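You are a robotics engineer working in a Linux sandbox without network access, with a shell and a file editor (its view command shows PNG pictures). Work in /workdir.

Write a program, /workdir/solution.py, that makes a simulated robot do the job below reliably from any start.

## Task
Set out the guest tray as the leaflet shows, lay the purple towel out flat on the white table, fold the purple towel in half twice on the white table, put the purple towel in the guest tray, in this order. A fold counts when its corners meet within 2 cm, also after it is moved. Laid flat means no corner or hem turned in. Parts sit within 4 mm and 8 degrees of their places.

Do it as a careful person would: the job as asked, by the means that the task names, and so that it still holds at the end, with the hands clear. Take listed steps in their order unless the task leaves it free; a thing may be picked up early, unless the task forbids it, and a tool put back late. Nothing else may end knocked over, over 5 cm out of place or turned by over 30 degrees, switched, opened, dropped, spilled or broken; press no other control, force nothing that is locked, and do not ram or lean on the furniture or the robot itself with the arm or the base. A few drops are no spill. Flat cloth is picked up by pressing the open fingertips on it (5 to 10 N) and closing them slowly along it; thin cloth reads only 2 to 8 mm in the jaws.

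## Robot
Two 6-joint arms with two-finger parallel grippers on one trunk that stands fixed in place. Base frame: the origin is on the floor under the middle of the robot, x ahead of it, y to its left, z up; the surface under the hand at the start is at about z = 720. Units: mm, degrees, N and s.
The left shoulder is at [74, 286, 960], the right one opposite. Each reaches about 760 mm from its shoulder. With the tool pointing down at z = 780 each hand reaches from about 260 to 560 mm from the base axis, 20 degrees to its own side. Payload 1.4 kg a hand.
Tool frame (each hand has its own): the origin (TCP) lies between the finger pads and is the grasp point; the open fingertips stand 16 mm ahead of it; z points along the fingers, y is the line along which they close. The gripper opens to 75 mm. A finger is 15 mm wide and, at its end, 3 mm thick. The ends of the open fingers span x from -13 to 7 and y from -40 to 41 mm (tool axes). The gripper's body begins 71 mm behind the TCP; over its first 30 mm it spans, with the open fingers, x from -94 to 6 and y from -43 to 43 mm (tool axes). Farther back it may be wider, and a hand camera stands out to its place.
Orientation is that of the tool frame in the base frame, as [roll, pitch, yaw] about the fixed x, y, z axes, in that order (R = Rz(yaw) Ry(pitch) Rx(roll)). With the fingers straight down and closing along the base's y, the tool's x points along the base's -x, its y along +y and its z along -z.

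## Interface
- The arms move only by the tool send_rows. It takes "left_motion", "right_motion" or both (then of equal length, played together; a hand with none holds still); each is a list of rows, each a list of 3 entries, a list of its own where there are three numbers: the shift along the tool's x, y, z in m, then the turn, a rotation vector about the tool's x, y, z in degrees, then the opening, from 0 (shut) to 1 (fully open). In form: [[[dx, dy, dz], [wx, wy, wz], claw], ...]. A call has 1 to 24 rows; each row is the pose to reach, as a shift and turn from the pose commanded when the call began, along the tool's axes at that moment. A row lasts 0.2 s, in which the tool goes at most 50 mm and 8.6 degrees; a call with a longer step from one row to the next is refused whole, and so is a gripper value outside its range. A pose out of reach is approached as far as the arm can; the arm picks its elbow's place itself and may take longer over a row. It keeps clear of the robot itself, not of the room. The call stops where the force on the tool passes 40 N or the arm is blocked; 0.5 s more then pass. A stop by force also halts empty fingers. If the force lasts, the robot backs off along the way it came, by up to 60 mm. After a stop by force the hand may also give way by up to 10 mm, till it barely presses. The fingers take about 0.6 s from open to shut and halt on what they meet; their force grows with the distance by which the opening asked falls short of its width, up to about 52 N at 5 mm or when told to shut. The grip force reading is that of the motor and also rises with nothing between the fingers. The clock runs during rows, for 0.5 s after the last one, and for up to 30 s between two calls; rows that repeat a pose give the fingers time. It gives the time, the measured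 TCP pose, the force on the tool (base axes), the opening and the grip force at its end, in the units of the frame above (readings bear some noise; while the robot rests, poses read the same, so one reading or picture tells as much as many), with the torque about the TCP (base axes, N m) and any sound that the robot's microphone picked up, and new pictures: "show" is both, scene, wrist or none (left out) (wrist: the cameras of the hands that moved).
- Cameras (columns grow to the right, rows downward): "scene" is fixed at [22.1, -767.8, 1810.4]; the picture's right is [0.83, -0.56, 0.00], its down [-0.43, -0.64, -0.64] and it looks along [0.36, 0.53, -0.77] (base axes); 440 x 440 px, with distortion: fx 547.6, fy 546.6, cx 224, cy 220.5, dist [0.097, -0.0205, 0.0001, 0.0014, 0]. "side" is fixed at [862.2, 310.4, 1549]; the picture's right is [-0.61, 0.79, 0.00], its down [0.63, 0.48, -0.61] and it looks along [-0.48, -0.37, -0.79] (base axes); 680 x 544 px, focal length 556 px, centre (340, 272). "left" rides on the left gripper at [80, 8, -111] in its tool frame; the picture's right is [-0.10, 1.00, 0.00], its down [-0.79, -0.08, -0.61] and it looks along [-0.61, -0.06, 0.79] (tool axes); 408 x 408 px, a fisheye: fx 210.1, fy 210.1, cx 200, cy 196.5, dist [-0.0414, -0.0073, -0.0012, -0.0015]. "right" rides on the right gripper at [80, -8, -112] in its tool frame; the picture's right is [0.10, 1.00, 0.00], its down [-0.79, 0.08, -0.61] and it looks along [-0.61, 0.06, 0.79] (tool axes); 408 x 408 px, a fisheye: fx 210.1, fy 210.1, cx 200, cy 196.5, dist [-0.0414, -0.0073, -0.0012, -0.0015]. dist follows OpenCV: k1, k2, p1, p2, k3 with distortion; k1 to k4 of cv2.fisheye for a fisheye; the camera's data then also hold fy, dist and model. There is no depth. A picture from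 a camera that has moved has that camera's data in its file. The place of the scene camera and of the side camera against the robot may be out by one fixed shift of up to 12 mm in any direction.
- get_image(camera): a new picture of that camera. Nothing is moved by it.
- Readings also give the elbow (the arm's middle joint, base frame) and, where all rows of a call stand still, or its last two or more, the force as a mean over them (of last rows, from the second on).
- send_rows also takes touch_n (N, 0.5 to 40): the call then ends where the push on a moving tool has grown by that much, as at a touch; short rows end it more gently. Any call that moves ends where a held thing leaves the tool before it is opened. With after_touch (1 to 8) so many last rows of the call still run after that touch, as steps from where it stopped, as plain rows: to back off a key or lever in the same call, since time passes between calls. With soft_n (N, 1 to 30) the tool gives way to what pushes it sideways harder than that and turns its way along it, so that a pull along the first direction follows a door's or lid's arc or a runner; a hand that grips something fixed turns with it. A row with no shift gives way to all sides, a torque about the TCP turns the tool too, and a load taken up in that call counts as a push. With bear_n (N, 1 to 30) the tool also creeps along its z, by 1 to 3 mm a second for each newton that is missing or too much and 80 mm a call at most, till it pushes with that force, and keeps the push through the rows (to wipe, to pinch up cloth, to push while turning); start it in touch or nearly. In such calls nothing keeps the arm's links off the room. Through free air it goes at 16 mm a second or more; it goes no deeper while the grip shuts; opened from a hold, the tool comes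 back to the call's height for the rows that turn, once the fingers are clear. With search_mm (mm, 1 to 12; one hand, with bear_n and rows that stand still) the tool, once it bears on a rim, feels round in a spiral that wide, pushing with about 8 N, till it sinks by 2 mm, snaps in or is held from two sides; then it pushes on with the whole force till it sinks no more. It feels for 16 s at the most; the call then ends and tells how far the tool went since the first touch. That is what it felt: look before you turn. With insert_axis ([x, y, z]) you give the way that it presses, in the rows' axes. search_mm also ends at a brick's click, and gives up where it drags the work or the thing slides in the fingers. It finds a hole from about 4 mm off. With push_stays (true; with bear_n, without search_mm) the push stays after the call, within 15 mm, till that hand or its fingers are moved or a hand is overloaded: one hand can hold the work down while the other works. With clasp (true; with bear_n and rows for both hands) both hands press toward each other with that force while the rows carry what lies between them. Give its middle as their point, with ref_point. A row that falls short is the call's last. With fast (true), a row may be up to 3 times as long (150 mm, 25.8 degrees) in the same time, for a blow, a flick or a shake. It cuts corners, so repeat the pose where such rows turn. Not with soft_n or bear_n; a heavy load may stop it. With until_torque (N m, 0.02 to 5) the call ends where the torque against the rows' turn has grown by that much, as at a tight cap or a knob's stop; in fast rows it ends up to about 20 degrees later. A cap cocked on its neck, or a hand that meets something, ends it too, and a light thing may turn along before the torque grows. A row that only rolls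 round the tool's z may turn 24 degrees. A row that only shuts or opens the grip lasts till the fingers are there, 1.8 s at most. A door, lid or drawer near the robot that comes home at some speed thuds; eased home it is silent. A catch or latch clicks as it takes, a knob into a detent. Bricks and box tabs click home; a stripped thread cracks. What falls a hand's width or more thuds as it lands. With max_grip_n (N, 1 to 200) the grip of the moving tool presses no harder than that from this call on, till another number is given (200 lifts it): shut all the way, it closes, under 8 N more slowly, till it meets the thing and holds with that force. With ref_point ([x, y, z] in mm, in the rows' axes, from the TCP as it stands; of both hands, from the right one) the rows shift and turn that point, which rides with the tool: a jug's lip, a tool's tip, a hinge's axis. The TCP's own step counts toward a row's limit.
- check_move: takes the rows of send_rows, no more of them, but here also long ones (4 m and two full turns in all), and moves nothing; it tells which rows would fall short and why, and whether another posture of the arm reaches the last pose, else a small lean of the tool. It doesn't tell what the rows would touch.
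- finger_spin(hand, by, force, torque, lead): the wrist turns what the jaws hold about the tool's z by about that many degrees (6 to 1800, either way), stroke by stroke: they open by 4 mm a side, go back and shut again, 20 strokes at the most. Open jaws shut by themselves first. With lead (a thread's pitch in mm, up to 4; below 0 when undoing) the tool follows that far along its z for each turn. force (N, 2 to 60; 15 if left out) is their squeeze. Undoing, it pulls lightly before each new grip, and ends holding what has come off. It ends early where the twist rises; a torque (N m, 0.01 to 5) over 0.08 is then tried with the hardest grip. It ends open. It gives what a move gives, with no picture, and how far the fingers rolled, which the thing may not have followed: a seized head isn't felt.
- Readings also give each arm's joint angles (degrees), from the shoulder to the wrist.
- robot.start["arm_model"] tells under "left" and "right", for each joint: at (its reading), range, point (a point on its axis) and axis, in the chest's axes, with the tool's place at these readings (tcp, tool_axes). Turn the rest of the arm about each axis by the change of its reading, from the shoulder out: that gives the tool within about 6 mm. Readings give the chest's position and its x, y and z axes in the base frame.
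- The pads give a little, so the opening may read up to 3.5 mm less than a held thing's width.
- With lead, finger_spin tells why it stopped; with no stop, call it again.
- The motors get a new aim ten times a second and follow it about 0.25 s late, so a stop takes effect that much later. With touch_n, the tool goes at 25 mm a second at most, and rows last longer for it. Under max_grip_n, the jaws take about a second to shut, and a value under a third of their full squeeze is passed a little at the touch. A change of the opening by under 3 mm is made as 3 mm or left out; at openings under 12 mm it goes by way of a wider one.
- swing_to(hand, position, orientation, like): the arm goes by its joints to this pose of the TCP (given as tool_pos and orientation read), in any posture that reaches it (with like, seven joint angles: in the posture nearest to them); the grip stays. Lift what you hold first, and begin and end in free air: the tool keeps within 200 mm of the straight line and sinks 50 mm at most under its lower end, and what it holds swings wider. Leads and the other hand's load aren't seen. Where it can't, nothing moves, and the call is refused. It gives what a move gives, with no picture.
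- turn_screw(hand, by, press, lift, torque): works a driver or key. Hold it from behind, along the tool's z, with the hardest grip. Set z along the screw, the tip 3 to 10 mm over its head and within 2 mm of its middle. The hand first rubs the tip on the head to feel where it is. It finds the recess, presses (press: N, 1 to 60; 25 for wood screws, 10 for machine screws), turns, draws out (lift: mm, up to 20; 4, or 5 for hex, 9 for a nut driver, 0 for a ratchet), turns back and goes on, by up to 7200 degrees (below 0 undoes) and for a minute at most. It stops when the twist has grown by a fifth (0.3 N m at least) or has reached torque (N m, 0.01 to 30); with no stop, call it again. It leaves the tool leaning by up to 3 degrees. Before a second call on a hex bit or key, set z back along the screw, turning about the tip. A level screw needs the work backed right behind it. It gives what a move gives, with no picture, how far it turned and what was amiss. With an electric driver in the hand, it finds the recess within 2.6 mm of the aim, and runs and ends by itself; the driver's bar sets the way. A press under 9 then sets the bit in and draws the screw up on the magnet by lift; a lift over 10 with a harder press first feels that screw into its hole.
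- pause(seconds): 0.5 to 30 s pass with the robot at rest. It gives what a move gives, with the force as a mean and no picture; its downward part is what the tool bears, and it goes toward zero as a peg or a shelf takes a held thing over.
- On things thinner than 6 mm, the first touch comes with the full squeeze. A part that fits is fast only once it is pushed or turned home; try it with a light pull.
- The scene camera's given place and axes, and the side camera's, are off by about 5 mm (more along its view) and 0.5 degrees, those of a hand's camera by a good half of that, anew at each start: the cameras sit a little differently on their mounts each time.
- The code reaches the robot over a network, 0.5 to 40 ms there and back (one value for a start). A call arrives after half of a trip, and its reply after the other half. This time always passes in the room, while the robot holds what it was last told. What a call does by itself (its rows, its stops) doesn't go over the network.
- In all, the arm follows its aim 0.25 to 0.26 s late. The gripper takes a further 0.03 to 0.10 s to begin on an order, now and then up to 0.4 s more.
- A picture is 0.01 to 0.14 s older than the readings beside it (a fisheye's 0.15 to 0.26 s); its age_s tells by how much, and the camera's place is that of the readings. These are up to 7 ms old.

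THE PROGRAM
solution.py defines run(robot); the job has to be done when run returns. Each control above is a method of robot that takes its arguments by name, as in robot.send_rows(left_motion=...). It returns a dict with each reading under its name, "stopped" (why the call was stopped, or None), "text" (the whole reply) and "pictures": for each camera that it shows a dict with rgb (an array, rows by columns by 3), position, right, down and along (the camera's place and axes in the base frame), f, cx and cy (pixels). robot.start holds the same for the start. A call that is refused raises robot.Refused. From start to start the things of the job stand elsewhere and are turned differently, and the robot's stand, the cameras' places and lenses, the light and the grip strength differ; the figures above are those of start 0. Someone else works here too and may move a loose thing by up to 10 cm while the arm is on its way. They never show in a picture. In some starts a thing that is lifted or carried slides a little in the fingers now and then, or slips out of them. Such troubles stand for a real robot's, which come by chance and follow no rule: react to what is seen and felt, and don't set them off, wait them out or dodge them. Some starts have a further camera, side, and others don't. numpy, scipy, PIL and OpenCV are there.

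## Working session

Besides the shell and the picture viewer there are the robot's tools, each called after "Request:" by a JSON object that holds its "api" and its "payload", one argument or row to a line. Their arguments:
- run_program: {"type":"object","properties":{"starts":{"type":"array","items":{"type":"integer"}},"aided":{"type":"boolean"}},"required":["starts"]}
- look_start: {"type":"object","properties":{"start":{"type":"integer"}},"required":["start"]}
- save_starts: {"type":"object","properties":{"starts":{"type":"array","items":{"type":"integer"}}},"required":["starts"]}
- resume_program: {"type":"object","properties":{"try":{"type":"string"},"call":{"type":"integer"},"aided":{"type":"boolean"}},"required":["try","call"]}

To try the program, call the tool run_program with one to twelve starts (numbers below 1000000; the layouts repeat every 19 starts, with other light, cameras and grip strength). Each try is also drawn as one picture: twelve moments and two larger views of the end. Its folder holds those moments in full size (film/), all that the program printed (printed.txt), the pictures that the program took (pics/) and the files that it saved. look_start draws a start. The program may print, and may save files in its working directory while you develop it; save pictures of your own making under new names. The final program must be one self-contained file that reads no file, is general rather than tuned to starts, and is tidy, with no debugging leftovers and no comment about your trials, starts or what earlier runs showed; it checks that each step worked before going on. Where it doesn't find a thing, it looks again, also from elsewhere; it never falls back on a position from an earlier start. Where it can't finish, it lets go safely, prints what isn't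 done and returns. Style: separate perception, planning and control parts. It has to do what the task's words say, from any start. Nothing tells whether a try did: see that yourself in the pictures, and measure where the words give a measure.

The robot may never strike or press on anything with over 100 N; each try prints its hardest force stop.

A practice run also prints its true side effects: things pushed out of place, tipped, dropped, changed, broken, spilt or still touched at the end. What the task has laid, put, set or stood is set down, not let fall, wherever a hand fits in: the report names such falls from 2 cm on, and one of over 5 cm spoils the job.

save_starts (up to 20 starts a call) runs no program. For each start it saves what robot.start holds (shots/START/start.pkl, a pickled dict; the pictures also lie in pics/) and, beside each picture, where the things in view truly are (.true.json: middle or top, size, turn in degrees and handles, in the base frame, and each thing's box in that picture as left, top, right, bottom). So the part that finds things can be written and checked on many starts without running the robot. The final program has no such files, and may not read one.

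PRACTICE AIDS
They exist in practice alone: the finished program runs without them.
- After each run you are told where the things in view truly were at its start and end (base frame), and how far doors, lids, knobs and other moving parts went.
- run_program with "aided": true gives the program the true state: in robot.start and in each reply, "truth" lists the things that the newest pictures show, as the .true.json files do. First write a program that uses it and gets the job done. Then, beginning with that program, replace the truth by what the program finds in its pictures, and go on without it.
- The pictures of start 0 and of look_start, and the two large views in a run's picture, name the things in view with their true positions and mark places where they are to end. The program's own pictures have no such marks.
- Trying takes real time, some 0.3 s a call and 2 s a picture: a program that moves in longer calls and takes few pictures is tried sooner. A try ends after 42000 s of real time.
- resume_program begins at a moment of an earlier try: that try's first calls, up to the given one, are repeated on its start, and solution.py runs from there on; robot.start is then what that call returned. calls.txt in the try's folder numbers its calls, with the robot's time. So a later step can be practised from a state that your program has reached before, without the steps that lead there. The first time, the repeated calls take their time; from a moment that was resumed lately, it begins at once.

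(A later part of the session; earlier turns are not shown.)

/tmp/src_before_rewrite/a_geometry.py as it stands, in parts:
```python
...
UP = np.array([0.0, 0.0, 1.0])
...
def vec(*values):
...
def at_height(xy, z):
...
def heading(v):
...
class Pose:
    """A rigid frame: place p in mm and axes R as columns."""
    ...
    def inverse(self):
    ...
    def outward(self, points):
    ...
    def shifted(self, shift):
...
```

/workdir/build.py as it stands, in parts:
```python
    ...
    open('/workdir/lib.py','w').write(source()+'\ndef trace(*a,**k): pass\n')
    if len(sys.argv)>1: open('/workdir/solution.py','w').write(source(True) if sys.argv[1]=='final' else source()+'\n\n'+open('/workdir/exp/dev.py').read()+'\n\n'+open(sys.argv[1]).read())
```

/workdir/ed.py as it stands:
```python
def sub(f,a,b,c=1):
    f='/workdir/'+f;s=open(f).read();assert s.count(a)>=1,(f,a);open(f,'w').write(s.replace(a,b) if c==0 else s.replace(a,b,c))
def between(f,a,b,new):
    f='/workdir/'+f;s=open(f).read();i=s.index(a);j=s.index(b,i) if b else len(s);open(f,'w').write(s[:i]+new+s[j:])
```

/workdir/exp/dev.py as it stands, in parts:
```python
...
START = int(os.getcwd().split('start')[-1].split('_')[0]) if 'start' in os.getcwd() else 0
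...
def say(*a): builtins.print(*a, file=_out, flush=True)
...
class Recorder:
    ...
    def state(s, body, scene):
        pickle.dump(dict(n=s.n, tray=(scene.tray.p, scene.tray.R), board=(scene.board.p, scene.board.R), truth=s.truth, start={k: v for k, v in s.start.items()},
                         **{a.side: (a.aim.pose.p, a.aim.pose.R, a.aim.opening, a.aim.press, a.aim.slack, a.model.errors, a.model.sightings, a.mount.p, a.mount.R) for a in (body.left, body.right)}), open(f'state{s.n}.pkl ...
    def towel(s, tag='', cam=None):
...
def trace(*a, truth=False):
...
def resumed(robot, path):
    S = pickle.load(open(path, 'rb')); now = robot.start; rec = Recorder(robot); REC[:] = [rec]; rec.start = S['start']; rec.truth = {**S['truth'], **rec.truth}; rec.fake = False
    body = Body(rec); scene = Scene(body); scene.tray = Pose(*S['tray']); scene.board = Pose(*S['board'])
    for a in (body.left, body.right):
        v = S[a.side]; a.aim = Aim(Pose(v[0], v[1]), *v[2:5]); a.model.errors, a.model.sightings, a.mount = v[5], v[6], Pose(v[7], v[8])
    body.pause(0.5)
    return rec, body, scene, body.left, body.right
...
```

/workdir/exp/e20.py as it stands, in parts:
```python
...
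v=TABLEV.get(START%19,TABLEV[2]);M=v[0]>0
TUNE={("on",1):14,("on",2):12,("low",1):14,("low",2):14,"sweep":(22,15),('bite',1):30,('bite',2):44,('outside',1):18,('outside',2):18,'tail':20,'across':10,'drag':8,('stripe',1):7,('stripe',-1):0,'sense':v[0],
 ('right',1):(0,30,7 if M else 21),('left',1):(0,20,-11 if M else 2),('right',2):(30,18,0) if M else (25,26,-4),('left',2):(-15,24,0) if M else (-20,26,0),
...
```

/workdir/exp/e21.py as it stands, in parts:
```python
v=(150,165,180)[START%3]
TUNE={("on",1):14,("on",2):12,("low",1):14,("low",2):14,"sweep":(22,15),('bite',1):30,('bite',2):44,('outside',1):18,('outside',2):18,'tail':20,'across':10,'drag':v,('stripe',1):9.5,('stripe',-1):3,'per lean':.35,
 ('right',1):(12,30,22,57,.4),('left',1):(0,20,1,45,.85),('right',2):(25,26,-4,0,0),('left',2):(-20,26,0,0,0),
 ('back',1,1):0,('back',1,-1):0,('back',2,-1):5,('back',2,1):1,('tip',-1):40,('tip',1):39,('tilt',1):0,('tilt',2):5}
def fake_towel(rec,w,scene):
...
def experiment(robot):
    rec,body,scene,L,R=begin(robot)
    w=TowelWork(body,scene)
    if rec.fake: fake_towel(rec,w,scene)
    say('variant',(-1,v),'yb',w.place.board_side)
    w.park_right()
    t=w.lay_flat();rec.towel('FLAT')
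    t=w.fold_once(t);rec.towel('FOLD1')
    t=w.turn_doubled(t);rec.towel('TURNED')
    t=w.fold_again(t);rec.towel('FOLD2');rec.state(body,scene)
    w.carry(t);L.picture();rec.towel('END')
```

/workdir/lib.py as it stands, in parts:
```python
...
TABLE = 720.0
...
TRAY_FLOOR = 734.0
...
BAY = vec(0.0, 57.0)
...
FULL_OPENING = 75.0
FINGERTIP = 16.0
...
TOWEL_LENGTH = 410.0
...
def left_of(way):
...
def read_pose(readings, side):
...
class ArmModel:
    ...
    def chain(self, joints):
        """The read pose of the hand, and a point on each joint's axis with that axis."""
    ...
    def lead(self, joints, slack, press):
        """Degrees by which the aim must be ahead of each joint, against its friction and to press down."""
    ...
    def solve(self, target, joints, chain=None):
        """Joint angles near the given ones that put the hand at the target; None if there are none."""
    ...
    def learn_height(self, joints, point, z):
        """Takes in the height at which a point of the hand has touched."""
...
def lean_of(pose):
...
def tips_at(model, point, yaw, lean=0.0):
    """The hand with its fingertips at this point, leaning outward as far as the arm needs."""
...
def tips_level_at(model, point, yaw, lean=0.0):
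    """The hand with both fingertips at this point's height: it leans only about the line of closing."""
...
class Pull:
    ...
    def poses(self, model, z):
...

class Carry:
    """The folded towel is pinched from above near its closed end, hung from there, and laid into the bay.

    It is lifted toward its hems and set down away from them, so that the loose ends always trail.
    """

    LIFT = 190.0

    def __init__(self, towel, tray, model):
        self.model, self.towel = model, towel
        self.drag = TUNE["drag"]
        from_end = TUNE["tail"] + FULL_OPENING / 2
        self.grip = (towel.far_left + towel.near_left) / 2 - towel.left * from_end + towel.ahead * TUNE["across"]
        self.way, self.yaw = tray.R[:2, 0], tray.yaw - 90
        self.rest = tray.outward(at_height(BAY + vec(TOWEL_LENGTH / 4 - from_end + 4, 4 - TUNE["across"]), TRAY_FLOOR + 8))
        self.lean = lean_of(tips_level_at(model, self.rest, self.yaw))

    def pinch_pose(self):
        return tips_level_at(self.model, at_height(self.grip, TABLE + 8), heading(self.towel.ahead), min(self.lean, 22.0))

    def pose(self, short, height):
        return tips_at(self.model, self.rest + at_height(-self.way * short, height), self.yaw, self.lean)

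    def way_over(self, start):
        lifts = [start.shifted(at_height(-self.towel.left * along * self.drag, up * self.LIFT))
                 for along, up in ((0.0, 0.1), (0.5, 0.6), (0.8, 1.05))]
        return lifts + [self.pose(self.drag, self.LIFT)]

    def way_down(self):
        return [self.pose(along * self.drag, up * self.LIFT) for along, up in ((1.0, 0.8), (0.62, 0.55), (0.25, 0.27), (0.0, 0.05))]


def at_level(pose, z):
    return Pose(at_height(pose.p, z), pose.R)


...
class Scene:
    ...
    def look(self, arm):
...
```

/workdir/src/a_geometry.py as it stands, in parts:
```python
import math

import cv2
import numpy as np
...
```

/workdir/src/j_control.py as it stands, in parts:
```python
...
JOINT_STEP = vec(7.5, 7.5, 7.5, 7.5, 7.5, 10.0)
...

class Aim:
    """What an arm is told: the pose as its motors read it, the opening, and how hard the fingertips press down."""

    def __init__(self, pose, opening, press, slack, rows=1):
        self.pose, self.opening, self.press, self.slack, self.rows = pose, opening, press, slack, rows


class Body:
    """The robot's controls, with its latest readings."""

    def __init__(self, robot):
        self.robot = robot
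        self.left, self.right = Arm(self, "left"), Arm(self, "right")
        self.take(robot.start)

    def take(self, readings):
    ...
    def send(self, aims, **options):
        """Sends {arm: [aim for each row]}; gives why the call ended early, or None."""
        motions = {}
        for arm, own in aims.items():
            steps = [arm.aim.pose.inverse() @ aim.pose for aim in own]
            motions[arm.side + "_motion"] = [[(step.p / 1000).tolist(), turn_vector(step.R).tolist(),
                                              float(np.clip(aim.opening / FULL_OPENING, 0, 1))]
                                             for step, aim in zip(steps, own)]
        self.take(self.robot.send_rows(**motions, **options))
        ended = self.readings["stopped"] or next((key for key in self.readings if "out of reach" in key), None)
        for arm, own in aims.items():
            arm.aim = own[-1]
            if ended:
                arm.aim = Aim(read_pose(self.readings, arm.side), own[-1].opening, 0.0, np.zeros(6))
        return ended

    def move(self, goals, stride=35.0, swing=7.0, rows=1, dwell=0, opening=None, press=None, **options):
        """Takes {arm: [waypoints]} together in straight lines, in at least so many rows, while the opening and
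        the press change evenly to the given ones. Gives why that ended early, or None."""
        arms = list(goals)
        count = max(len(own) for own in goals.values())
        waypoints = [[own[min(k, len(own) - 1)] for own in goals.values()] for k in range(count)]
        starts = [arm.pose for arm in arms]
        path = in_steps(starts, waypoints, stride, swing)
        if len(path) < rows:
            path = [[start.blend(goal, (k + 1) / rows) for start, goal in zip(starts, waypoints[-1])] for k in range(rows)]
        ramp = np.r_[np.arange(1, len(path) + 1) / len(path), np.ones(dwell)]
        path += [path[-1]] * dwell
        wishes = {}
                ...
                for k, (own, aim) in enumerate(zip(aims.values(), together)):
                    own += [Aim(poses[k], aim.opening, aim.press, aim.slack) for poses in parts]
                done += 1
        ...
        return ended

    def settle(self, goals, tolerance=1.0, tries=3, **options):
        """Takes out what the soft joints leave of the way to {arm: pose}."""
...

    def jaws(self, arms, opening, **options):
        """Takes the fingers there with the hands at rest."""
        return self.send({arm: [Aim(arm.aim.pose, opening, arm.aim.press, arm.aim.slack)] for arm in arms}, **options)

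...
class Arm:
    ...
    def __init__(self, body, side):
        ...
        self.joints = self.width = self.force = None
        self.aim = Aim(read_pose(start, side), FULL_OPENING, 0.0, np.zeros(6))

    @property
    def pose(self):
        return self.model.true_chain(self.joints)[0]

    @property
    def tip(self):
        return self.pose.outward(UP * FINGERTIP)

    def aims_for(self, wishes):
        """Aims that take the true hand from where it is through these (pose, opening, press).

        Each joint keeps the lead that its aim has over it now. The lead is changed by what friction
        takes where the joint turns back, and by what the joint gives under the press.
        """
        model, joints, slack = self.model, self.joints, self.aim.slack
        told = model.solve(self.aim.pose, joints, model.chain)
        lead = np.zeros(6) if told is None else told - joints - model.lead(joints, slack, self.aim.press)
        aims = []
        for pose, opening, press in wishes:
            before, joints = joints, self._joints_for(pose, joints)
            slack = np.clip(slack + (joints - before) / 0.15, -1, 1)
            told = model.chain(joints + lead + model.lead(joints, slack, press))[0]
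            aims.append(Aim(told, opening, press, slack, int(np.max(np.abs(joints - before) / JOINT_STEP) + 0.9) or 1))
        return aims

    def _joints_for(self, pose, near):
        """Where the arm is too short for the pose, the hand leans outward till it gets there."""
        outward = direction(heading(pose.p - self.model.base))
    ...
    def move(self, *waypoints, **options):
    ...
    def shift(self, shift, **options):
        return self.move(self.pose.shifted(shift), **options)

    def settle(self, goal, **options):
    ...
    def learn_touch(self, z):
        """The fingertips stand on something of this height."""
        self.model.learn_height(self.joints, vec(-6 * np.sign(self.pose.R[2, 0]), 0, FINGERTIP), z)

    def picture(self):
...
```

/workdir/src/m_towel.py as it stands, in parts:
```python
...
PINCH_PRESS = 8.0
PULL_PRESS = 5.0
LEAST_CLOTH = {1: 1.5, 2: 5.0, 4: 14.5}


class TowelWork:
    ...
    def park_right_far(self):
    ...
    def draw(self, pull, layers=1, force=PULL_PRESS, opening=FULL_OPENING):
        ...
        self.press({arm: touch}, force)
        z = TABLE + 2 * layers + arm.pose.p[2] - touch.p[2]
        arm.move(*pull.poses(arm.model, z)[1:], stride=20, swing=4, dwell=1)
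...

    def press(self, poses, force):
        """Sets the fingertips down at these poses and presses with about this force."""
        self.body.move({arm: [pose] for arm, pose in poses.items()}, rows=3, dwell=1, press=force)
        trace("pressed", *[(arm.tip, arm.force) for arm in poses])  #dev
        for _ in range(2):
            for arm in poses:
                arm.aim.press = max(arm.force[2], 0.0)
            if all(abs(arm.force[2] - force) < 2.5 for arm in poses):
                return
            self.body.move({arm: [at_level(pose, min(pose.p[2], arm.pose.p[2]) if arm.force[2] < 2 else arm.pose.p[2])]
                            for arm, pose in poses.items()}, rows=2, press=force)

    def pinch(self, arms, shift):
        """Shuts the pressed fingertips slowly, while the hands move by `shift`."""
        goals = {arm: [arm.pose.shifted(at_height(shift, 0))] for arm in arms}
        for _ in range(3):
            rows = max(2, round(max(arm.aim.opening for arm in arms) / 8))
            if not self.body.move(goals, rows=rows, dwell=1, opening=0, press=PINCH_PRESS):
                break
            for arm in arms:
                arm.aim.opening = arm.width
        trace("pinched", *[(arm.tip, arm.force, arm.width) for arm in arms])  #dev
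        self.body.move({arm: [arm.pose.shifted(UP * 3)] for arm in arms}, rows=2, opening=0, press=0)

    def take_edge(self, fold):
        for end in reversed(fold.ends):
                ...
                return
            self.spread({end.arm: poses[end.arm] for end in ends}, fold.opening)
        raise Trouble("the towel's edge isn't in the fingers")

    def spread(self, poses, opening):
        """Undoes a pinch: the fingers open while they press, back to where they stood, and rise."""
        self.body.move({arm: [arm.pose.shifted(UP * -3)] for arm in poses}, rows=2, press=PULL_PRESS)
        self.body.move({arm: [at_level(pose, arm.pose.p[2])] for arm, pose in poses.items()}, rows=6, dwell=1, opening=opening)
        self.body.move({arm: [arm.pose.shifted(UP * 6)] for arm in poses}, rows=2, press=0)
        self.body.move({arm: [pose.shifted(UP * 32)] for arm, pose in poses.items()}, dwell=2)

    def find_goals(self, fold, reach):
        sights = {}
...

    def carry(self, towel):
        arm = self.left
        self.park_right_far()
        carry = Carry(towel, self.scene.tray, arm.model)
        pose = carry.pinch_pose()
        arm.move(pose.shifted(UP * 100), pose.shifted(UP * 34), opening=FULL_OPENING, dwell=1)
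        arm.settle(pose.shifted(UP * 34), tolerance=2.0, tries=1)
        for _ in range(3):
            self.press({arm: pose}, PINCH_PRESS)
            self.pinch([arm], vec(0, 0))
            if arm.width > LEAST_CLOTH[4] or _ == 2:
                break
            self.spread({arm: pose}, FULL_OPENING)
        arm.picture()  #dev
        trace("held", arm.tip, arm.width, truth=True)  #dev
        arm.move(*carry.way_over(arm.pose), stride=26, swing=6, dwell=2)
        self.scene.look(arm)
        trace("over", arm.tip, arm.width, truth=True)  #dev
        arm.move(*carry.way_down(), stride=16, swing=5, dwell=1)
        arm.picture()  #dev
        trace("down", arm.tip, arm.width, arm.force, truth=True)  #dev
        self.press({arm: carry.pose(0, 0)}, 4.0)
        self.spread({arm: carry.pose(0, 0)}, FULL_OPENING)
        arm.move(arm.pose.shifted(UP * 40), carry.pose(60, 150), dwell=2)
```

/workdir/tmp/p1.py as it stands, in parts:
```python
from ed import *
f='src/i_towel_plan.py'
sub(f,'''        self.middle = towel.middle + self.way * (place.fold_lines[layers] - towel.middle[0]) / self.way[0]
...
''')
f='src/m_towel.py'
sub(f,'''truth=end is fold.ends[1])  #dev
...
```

```bash
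cd /workdir; cat > tmp/e.py <<'E'
from ed import *
f='src/j_control.py'
between(f,'class Aim:','class Body:','''@dataclass
class Aim:
    """What an arm is told: the pose as its motors read it, the opening, and how hard the fingertips press down.

    `wish` is the true pose that this is meant to bring about, `slack` the side of its friction that each joint
    is on, and `spare` what else its aim needs to be ahead of it.
    """

    pose: Pose
    opening: float
    press: float = 0.0
    wish: Pose = None
    slack: np.ndarray = 0.0
    spare: np.ndarray = 0.0
    rows: int = 1


''')
sub('src/a_geometry.py','import math\n','import math\nfrom dataclasses import dataclass, replace\n')
sub(f,'Aim(read_pose(self.readings, arm.side), own[-1].opening, 0.0, np.zeros(6))','Aim(read_pose(self.readings, arm.side), own[-1].opening)')
sub(f,'starts = [arm.pose for arm in arms]','starts = [arm.stand for arm in arms]')
sub(f,'Aim(poses[k], aim.opening, aim.press, aim.slack)','replace(aim, pose=poses[k])')
sub(f,'[Aim(arm.aim.pose, opening, arm.aim.press, arm.aim.slack)]','[replace(arm.aim, opening=opening)]')
sub(f,'Aim(read_pose(start, side), FULL_OPENING, 0.0, np.zeros(6))','Aim(read_pose(start, side), FULL_OPENING)')
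between(f,'    def aims_for(','    def _joints_for','''    @property
    def stand(self):
        """Where the next move starts. Pressed fingertips stick, so their place tells little about the aim."""
        return self.aim.wish if self.aim.press else self.pose

    def aims_for(self, wishes):
        """Aims that take the true hand from where it is through these (pose, opening, press).

        Each joint keeps the lead that its aim has over it in free air. The lead is changed by what
        friction takes where the joint turns back, and by what the joint gives under the press.
        """
        model, joints, slack, spare = self.model, self.joints, self.aim.slack, self.aim.spare
        if self.aim.press:
            joints = self._joints_for(self.aim.wish, joints)
        else:
            told = model.solve(self.aim.pose, joints, model.chain)
            spare = 0.0 if told is None else told - joints - model.lead(joints, slack, 0.0)
        aims = []
        for pose, opening, press in wishes:
            before, joints = joints, self._joints_for(pose, joints)
            slack = np.clip(slack + (joints - before) / 0.15, -1, 1)
            told = model.chain(joints + spare + model.lead(joints, slack, press))[0]
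            rows = int(np.max(np.abs(joints - before) / JOINT_STEP) + 0.9) or 1
            aims.append(Aim(told, opening, press, pose, slack, spare, rows))
        return aims

''')
sub(f,'return self.move(self.pose.shifted(shift), **options)','return self.move(self.stand.shifted(shift), **options)')
sub(f,'''        self.model.learn_height(self.joints, vec(-6 * np.sign(self.pose.R[2, 0]), 0, FINGERTIP), z)
''','''        before = self.pose
        self.model.learn_height(self.joints, vec(-6 * np.sign(before.R[2, 0]), 0, FINGERTIP), z)
        self.aim.wish = self.pose @ before.inverse() @ self.stand
''')
sub(f,'''    def jaws(self, arms,''','''    def shift(self, arms, shift, **options):
        return self.move({arm: [arm.stand.shifted(shift)] for arm in arms}, **options)

    def jaws(self, arms,''')
f='src/m_towel.py'
between(f,'    def press(self','    def take_edge','''    def press(self, poses, force):
        """Sets the fingertips down lightly at these poses, and then presses with about this force."""
        self.body.move({arm: [pose] for arm, pose in poses.items()}, rows=3, dwell=1, press=TOUCH_PRESS)
        trace("touched", *[(arm.tip, arm.force) for arm in poses])  #dev
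        for _ in range(3):
            self.body.move({arm: [at_level(pose, arm.pose.p[2] - 1)] for arm, pose in poses.items()}, rows=2, press=force)
            trace("pressed", *[(arm.tip, arm.force) for arm in poses])  #dev
            if all(abs(arm.force[2] - force) < 2.5 or abs(arm.pose.p[2] - 1 - arm.stand.p[2]) < 1 for arm in poses):
                return

    def pinch(self, arms, shift):
        """Shuts the pressed fingertips slowly, while the hands move by `shift`."""
        goals = {arm: [arm.stand.shifted(at_height(shift, 0))] for arm in arms}
        for _ in range(3):
            rows = max(2, round(max(arm.aim.opening for arm in arms) / 8))
            if not self.body.move(goals, rows=rows, dwell=1, opening=0, press=PINCH_PRESS):
                break
            for arm in arms:
                arm.aim.opening = arm.width
        trace("pinched", *[(arm.tip, arm.force, arm.width) for arm in arms])  #dev
        self.body.shift(arms, UP * 4, rows=2, opening=0, press=0)

''')
between(f,'    def spread(self','    def find_goals','''    def spread(self, poses, opening):
        """Undoes a pinch: the fingers open while they press, back to where they stood, and rise."""
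        self.body.move({arm: [at_level(pose, arm.stand.p[2])] for arm, pose in poses.items()}, rows=7, dwell=1, opening=opening)
        trace("spread", *[(arm.tip, arm.force) for arm in poses])  #dev
        self.body.shift(list(poses), UP * 7, rows=2, press=0)
        self.body.move({arm: [pose.shifted(UP * 32)] for arm, pose in poses.items()}, dwell=2)

''')
sub(f,'''            self.spread({end.arm: poses''','''            self.body.shift([end.arm for end in ends], UP * -3, rows=2, press=PULL_PRESS)
            self.spread({end.arm: poses''')
sub(f,'PULL_PRESS = 5.0\n','PULL_PRESS = 5.0\nTOUCH_PRESS = 2.0\n')
sub(f,'z = TABLE + 2 * layers + arm.pose.p[2] - touch.p[2]','z = TABLE + 2 * layers + arm.stand.p[2] - touch.p[2]')
between(f,'    def carry(self',None,'''    def carry(self, towel):
        arm = self.left
        self.park_right_far()
        carry = Carry(towel, self.scene.tray, arm.model)
        pose = carry.pinch_pose()
        arm.move(pose.shifted(UP * 100), pose.shifted(UP * 25), opening=FULL_OPENING, dwell=1)
        self.take_stack(pose, -towel.left)
        self.lay_stack(carry, carry.way_over(arm.pose, -towel.left))
        return carry

    def take_stack(self, pose, to_hems):
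        arm = self.left
        for _ in range(3):
            arm.settle(pose.shifted(UP * 25), tolerance=2.0, tries=1)
            self.press({arm: pose}, PINCH_PRESS)
            self.pinch([arm], to_hems * TUNE["still"])
            if arm.width > LEAST_CLOTH[4] or _ == 2:
                break
            arm.shift(UP * -3, rows=2, press=PULL_PRESS)
            self.spread({arm: pose}, FULL_OPENING)
        arm.picture()  #dev
        trace("held", arm.tip, arm.width, truth=True)  #dev

    def lay_stack(self, carry, way_over):
        arm = self.left
        arm.move(*way_over, stride=26, swing=6, dwell=2)
        self.scene.look(arm)
        trace("over", arm.tip, arm.width, truth=True)  #dev
        arm.move(*carry.way_down(), stride=16, swing=5, dwell=1)
        arm.picture()  #dev
        trace("down", arm.tip, arm.width, arm.force, truth=True)  #dev
        self.press({arm: carry.pose(0, 0)}, PULL_PRESS)
        self.spread({arm: carry.pose(-TUNE["still"], 0)}, FULL_OPENING)
''')
f='src/i_towel_plan.py'
between(f,'class Carry:','def at_level','''class Carry:
    """The folded towel is pinched from above near its closed end, hung from there, and laid into the bay.

    It is lifted toward its hems and set down away from them, so that the loose ends always trail.
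    """

    LIFT = 190.0

    def __init__(self, towel, tray, model):
        self.model, self.towel = model, towel
        from_end = TUNE["tail"] + FULL_OPENING / 2
        self.grip = (towel.far_left + towel.near_left) / 2 - towel.left * from_end + towel.ahead * TUNE["across"]
        self.way, self.yaw = tray.R[:2, 0], tray.yaw - 90
        self.rest = tray.outward(at_height(BAY + vec(TOWEL_LENGTH / 4 - from_end - TUNE["still"] + 12, 8 - TUNE["across"]), TRAY_FLOOR + 11))
        self.lean = lean_of(tips_level_at(model, self.rest + at_height(self.way * TUNE["still"], 0), self.yaw))

    def pinch_pose(self):
        return tips_level_at(self.model, at_height(self.grip, TABLE + 11), heading(self.towel.ahead), min(self.lean, 25.0))

    def pose(self, short, height):
        aside = left_of(self.way) * TUNE["aside"] * max(short, 0) / TUNE["drag"]
        return tips_at(self.model, self.rest + at_height(-self.way * short - aside, height), self.yaw, self.lean)

    def way_over(self, start, to_hems):
        lifts = [start.shifted(at_height(to_hems * along * TUNE["drag"], up * self.LIFT))
                 for along, up in ((0.0, 0.1), (0.5, 0.6), (0.8, 1.1))]
        return lifts + [self.pose(TUNE["drag"] + 12, 1.05 * self.LIFT)]

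    def way_down(self):
        return [self.pose(along * TUNE["drag"], up * self.LIFT) for along, up in ((1.0, 0.8), (0.62, 0.55), (0.25, 0.27), (0.0, 0.06))]


''')
sub('exp/dev.py','(a.aim.pose.p, a.aim.pose.R, a.aim.opening, a.aim.press, a.aim.slack,','(a.aim.pose.p, a.aim.pose.R, a.aim.opening, a.aim.press, a.aim.slack,')
sub('exp/dev.py','Aim(Pose(v[0], v[1]), *v[2:5])','Aim(Pose(v[0], v[1]), v[2], slack=v[4])')
E
python tmp/e.py
python - <<'E'
s=open('/workdir/exp/e21.py').read()
s=s.replace("v=(150,165,180)[START%3]","""#      still tail across drag aside
VAR=[(34,20,0,150,0),(34,20,0,170,0),(34,20,0,160,25),(34,30,-6,160,0),(0,30,0,160,0),(34,10,0,160,25)]
I={0:0,2:1,3:2,4:3,5:4,6:5,7:1,8:2,9:3,10:0,13:4,16:5}.get(START%19,0);v=VAR[I]""")
s=s.replace("'tail':20,'across':10,'drag':v,","**dict(zip(('still','tail','across','drag','aside'),v)),").replace("(25,26,-4,0,0)","(25,26,-13,0,0)").replace("(-20,26,0,0,0)","(-20,26,-7,0,0)").replace("('tip',-1):40,('tip',1):39","('tip',-1):43,('tip',1):41").replace("(12,30,22,57,.4)","(12,30,21,55,.4)").replace("('stripe',1):9.5","('stripe',1):7").replace("(0,20,1,45,.85)","(0,20,-1,43,.85)").replace("say('variant',(-1,v)","say('variant',(-1,*v)")
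s=s.replace("    w.carry(t);L.picture();rec.towel('END')\n","""    c=w.carry(t);L.picture();rec.towel('END')
    for k in range(2):
        TUNE['drag'],TUNE['aside']=((160,25),(145,0),(175,10))[(START+k)%3];say('again',TUNE['drag'],TUNE['aside'])
        w.take_stack(c.pose(-TUNE['still'],0),-c.way);w.lay_stack(c,[L.pose.shifted(UP*20),c.pose(80,114),c.pose(TUNE['drag']+12,200)]);L.picture();rec.towel('END')
    L.move(c.pose(30,150),dwell=2);L.picture()
""")
open('/workdir/exp/e22.py','w').write(s)
E
python build.py exp/e22.py; python dry.py 3 9 5 2 2>&1 | grep -E "=====|LIMIT|CRASH|over|down|held|spread" | cut -c1-70 | head -50
```

```text
===== 3
   LIMIT 12 right [-53.  -2.  98.  80.  90. -53.] [ 182. -519. 1014.]
   LIMIT 75 right [ 40.  69.  42.  55.  81. -49.] [485.  48. 781.]
#118 t=168 w=3 held [391,126,681] 15.0 TRUE [[630,-70,727],[698,193,72
#121 t=175 w=3 over [206,-224,948] 15.0 TRUE [[630,-70,727],[698,193,7
#123 t=179 w=3 down [381,-195,760] 15.0 [0,1,-1] TRUE [[630,-70,727],[
#128 t=186 w=3 spread [398,-176,633] [0,1,-1] |
#139 t=196 w=3 held [378,-201,645] 15.0 TRUE [[630,-70,727],[698,193,7
#141 t=200 w=3 over [207,-226,953] 15.0 TRUE [[630,-70,727],[698,193,7
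#143 t=205 w=3 down [378,-193,752] 15.0 [0,1,-1] TRUE [[630,-70,727],[
#148 t=211 w=4 spread [398,-176,632] [0,1,-1] |
#159 t=221 w=4 held [378,-201,645] 15.0 TRUE [[630,-70,727],[698,193,7
#161 t=225 w=4 over [222,-199,953] 15.0 TRUE [[630,-70,727],[698,193,7
#163 t=230 w=4 down [378,-193,752] 15.0 [0,1,-1] TRUE [[630,-70,727],[
#168 t=236 w=4 spread [398,-176,632] [0,1,-1] |
===== 9
   LIMIT 6 left [26. 56. 43. 69. 93. 32.] [504.  62. 885.]
   LIMIT 143 right [ 49.  70.  42.  41.  72. -42.] [440. 165. 786.]
#117 t=167 w=3 held [389,260,693] 15.0 TRUE [[662,192,727],[714,458,72
#120 t=174 w=3 over [296,9,946] 15.0 TRUE [[662,192,727],[714,458,723]
#122 t=178 w=3 down [470,11,758] 15.0 [1,1,0] TRUE [[662,192,727],[714
#127 t=184 w=3 spread [488,18,665] [1,1,0] |
#138 t=195 w=3 held [469,6,675] 15.0 TRUE [[662,192,727],[714,458,723]
#140 t=198 w=3 over [298,-20,950] 15.0 TRUE [[662,192,727],[714,458,72
#142 t=203 w=3 down [467,12,751] 15.0 [1,1,0] TRUE [[662,192,727],[714
#147 t=209 w=4 spread [488,18,665] [1,1,0] |
#158 t=220 w=4 held [469,6,675] 15.0 TRUE [[662,192,727],[714,458,723]
#160 t=223 w=4 over [313,7,950] 15.0 TRUE [[662,192,727],[714,458,723]
#162 t=228 w=4 down [467,12,751] 15.0 [1,1,0] TRUE [[662,192,727],[714
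#167 t=234 w=4 spread [488,18,665] [1,1,0] |
===== 5
   LIMIT 6 left [47. 54. 43. 76. 92. 84.] [380. -98. 901.]
   LIMIT 89 right [ 41.  69.  43.  51.  81. -48.] [485.  68. 781.]
#130 t=182 w=4 held [390,170,678] 15.0 TRUE [[549,-11,727],[681,226,72
#133 t=189 w=4 over [230,-147,947] 15.0 TRUE [[549,-11,727],[681,226,7
#135 t=193 w=4 down [404,-145,759] 15.0 [0,0,0] TRUE [[549,-11,727],[6
#140 t=199 w=4 spread [388,-133,650] [0,0,0] |
   LIMIT 200 left [ 50.  66.  43.  52.  76. -37.] [ 406. -141.  808.]
#151 t=210 w=4 held [406,-148,664] 15.0 TRUE [[549,-11,727],[681,226,7
#153 t=214 w=4 over [214,-160,951] 15.0 TRUE [[549,-11,727],[681,226,7
#155 t=219 w=4 down [402,-144,751] 15.0 [0,0,0] TRUE [[549,-11,727],[6
#160 t=225 w=4 spread [389,-133,649] [0,0,0] |
#171 t=235 w=5 held [406,-148,664] 15.0 TRUE [[549,-11,727],[681,226,7
#173 t=239 w=5 over [229,-176,951] 15.0 TRUE [[549,-11,727],[681,226,7
#175 t=244 w=5 down [402,-144,751] 15.0 [0,0,0] TRUE [[549,-11,727],[6
#180 t=250 w=5 spread [388,-132,649] [0,0,0] |
===== 2
   LIMIT 75 right [ 43.  69.  42.  47.  81. -46.] [486.  95. 784.]
#117 t=166 w=3 held [391,171,682] 15.0 TRUE [[618,57,727],[711,312,723
#120 t=173 w=3 over [196,-97,946] 15.0 TRUE [[618,57,727],[711,312,723
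```

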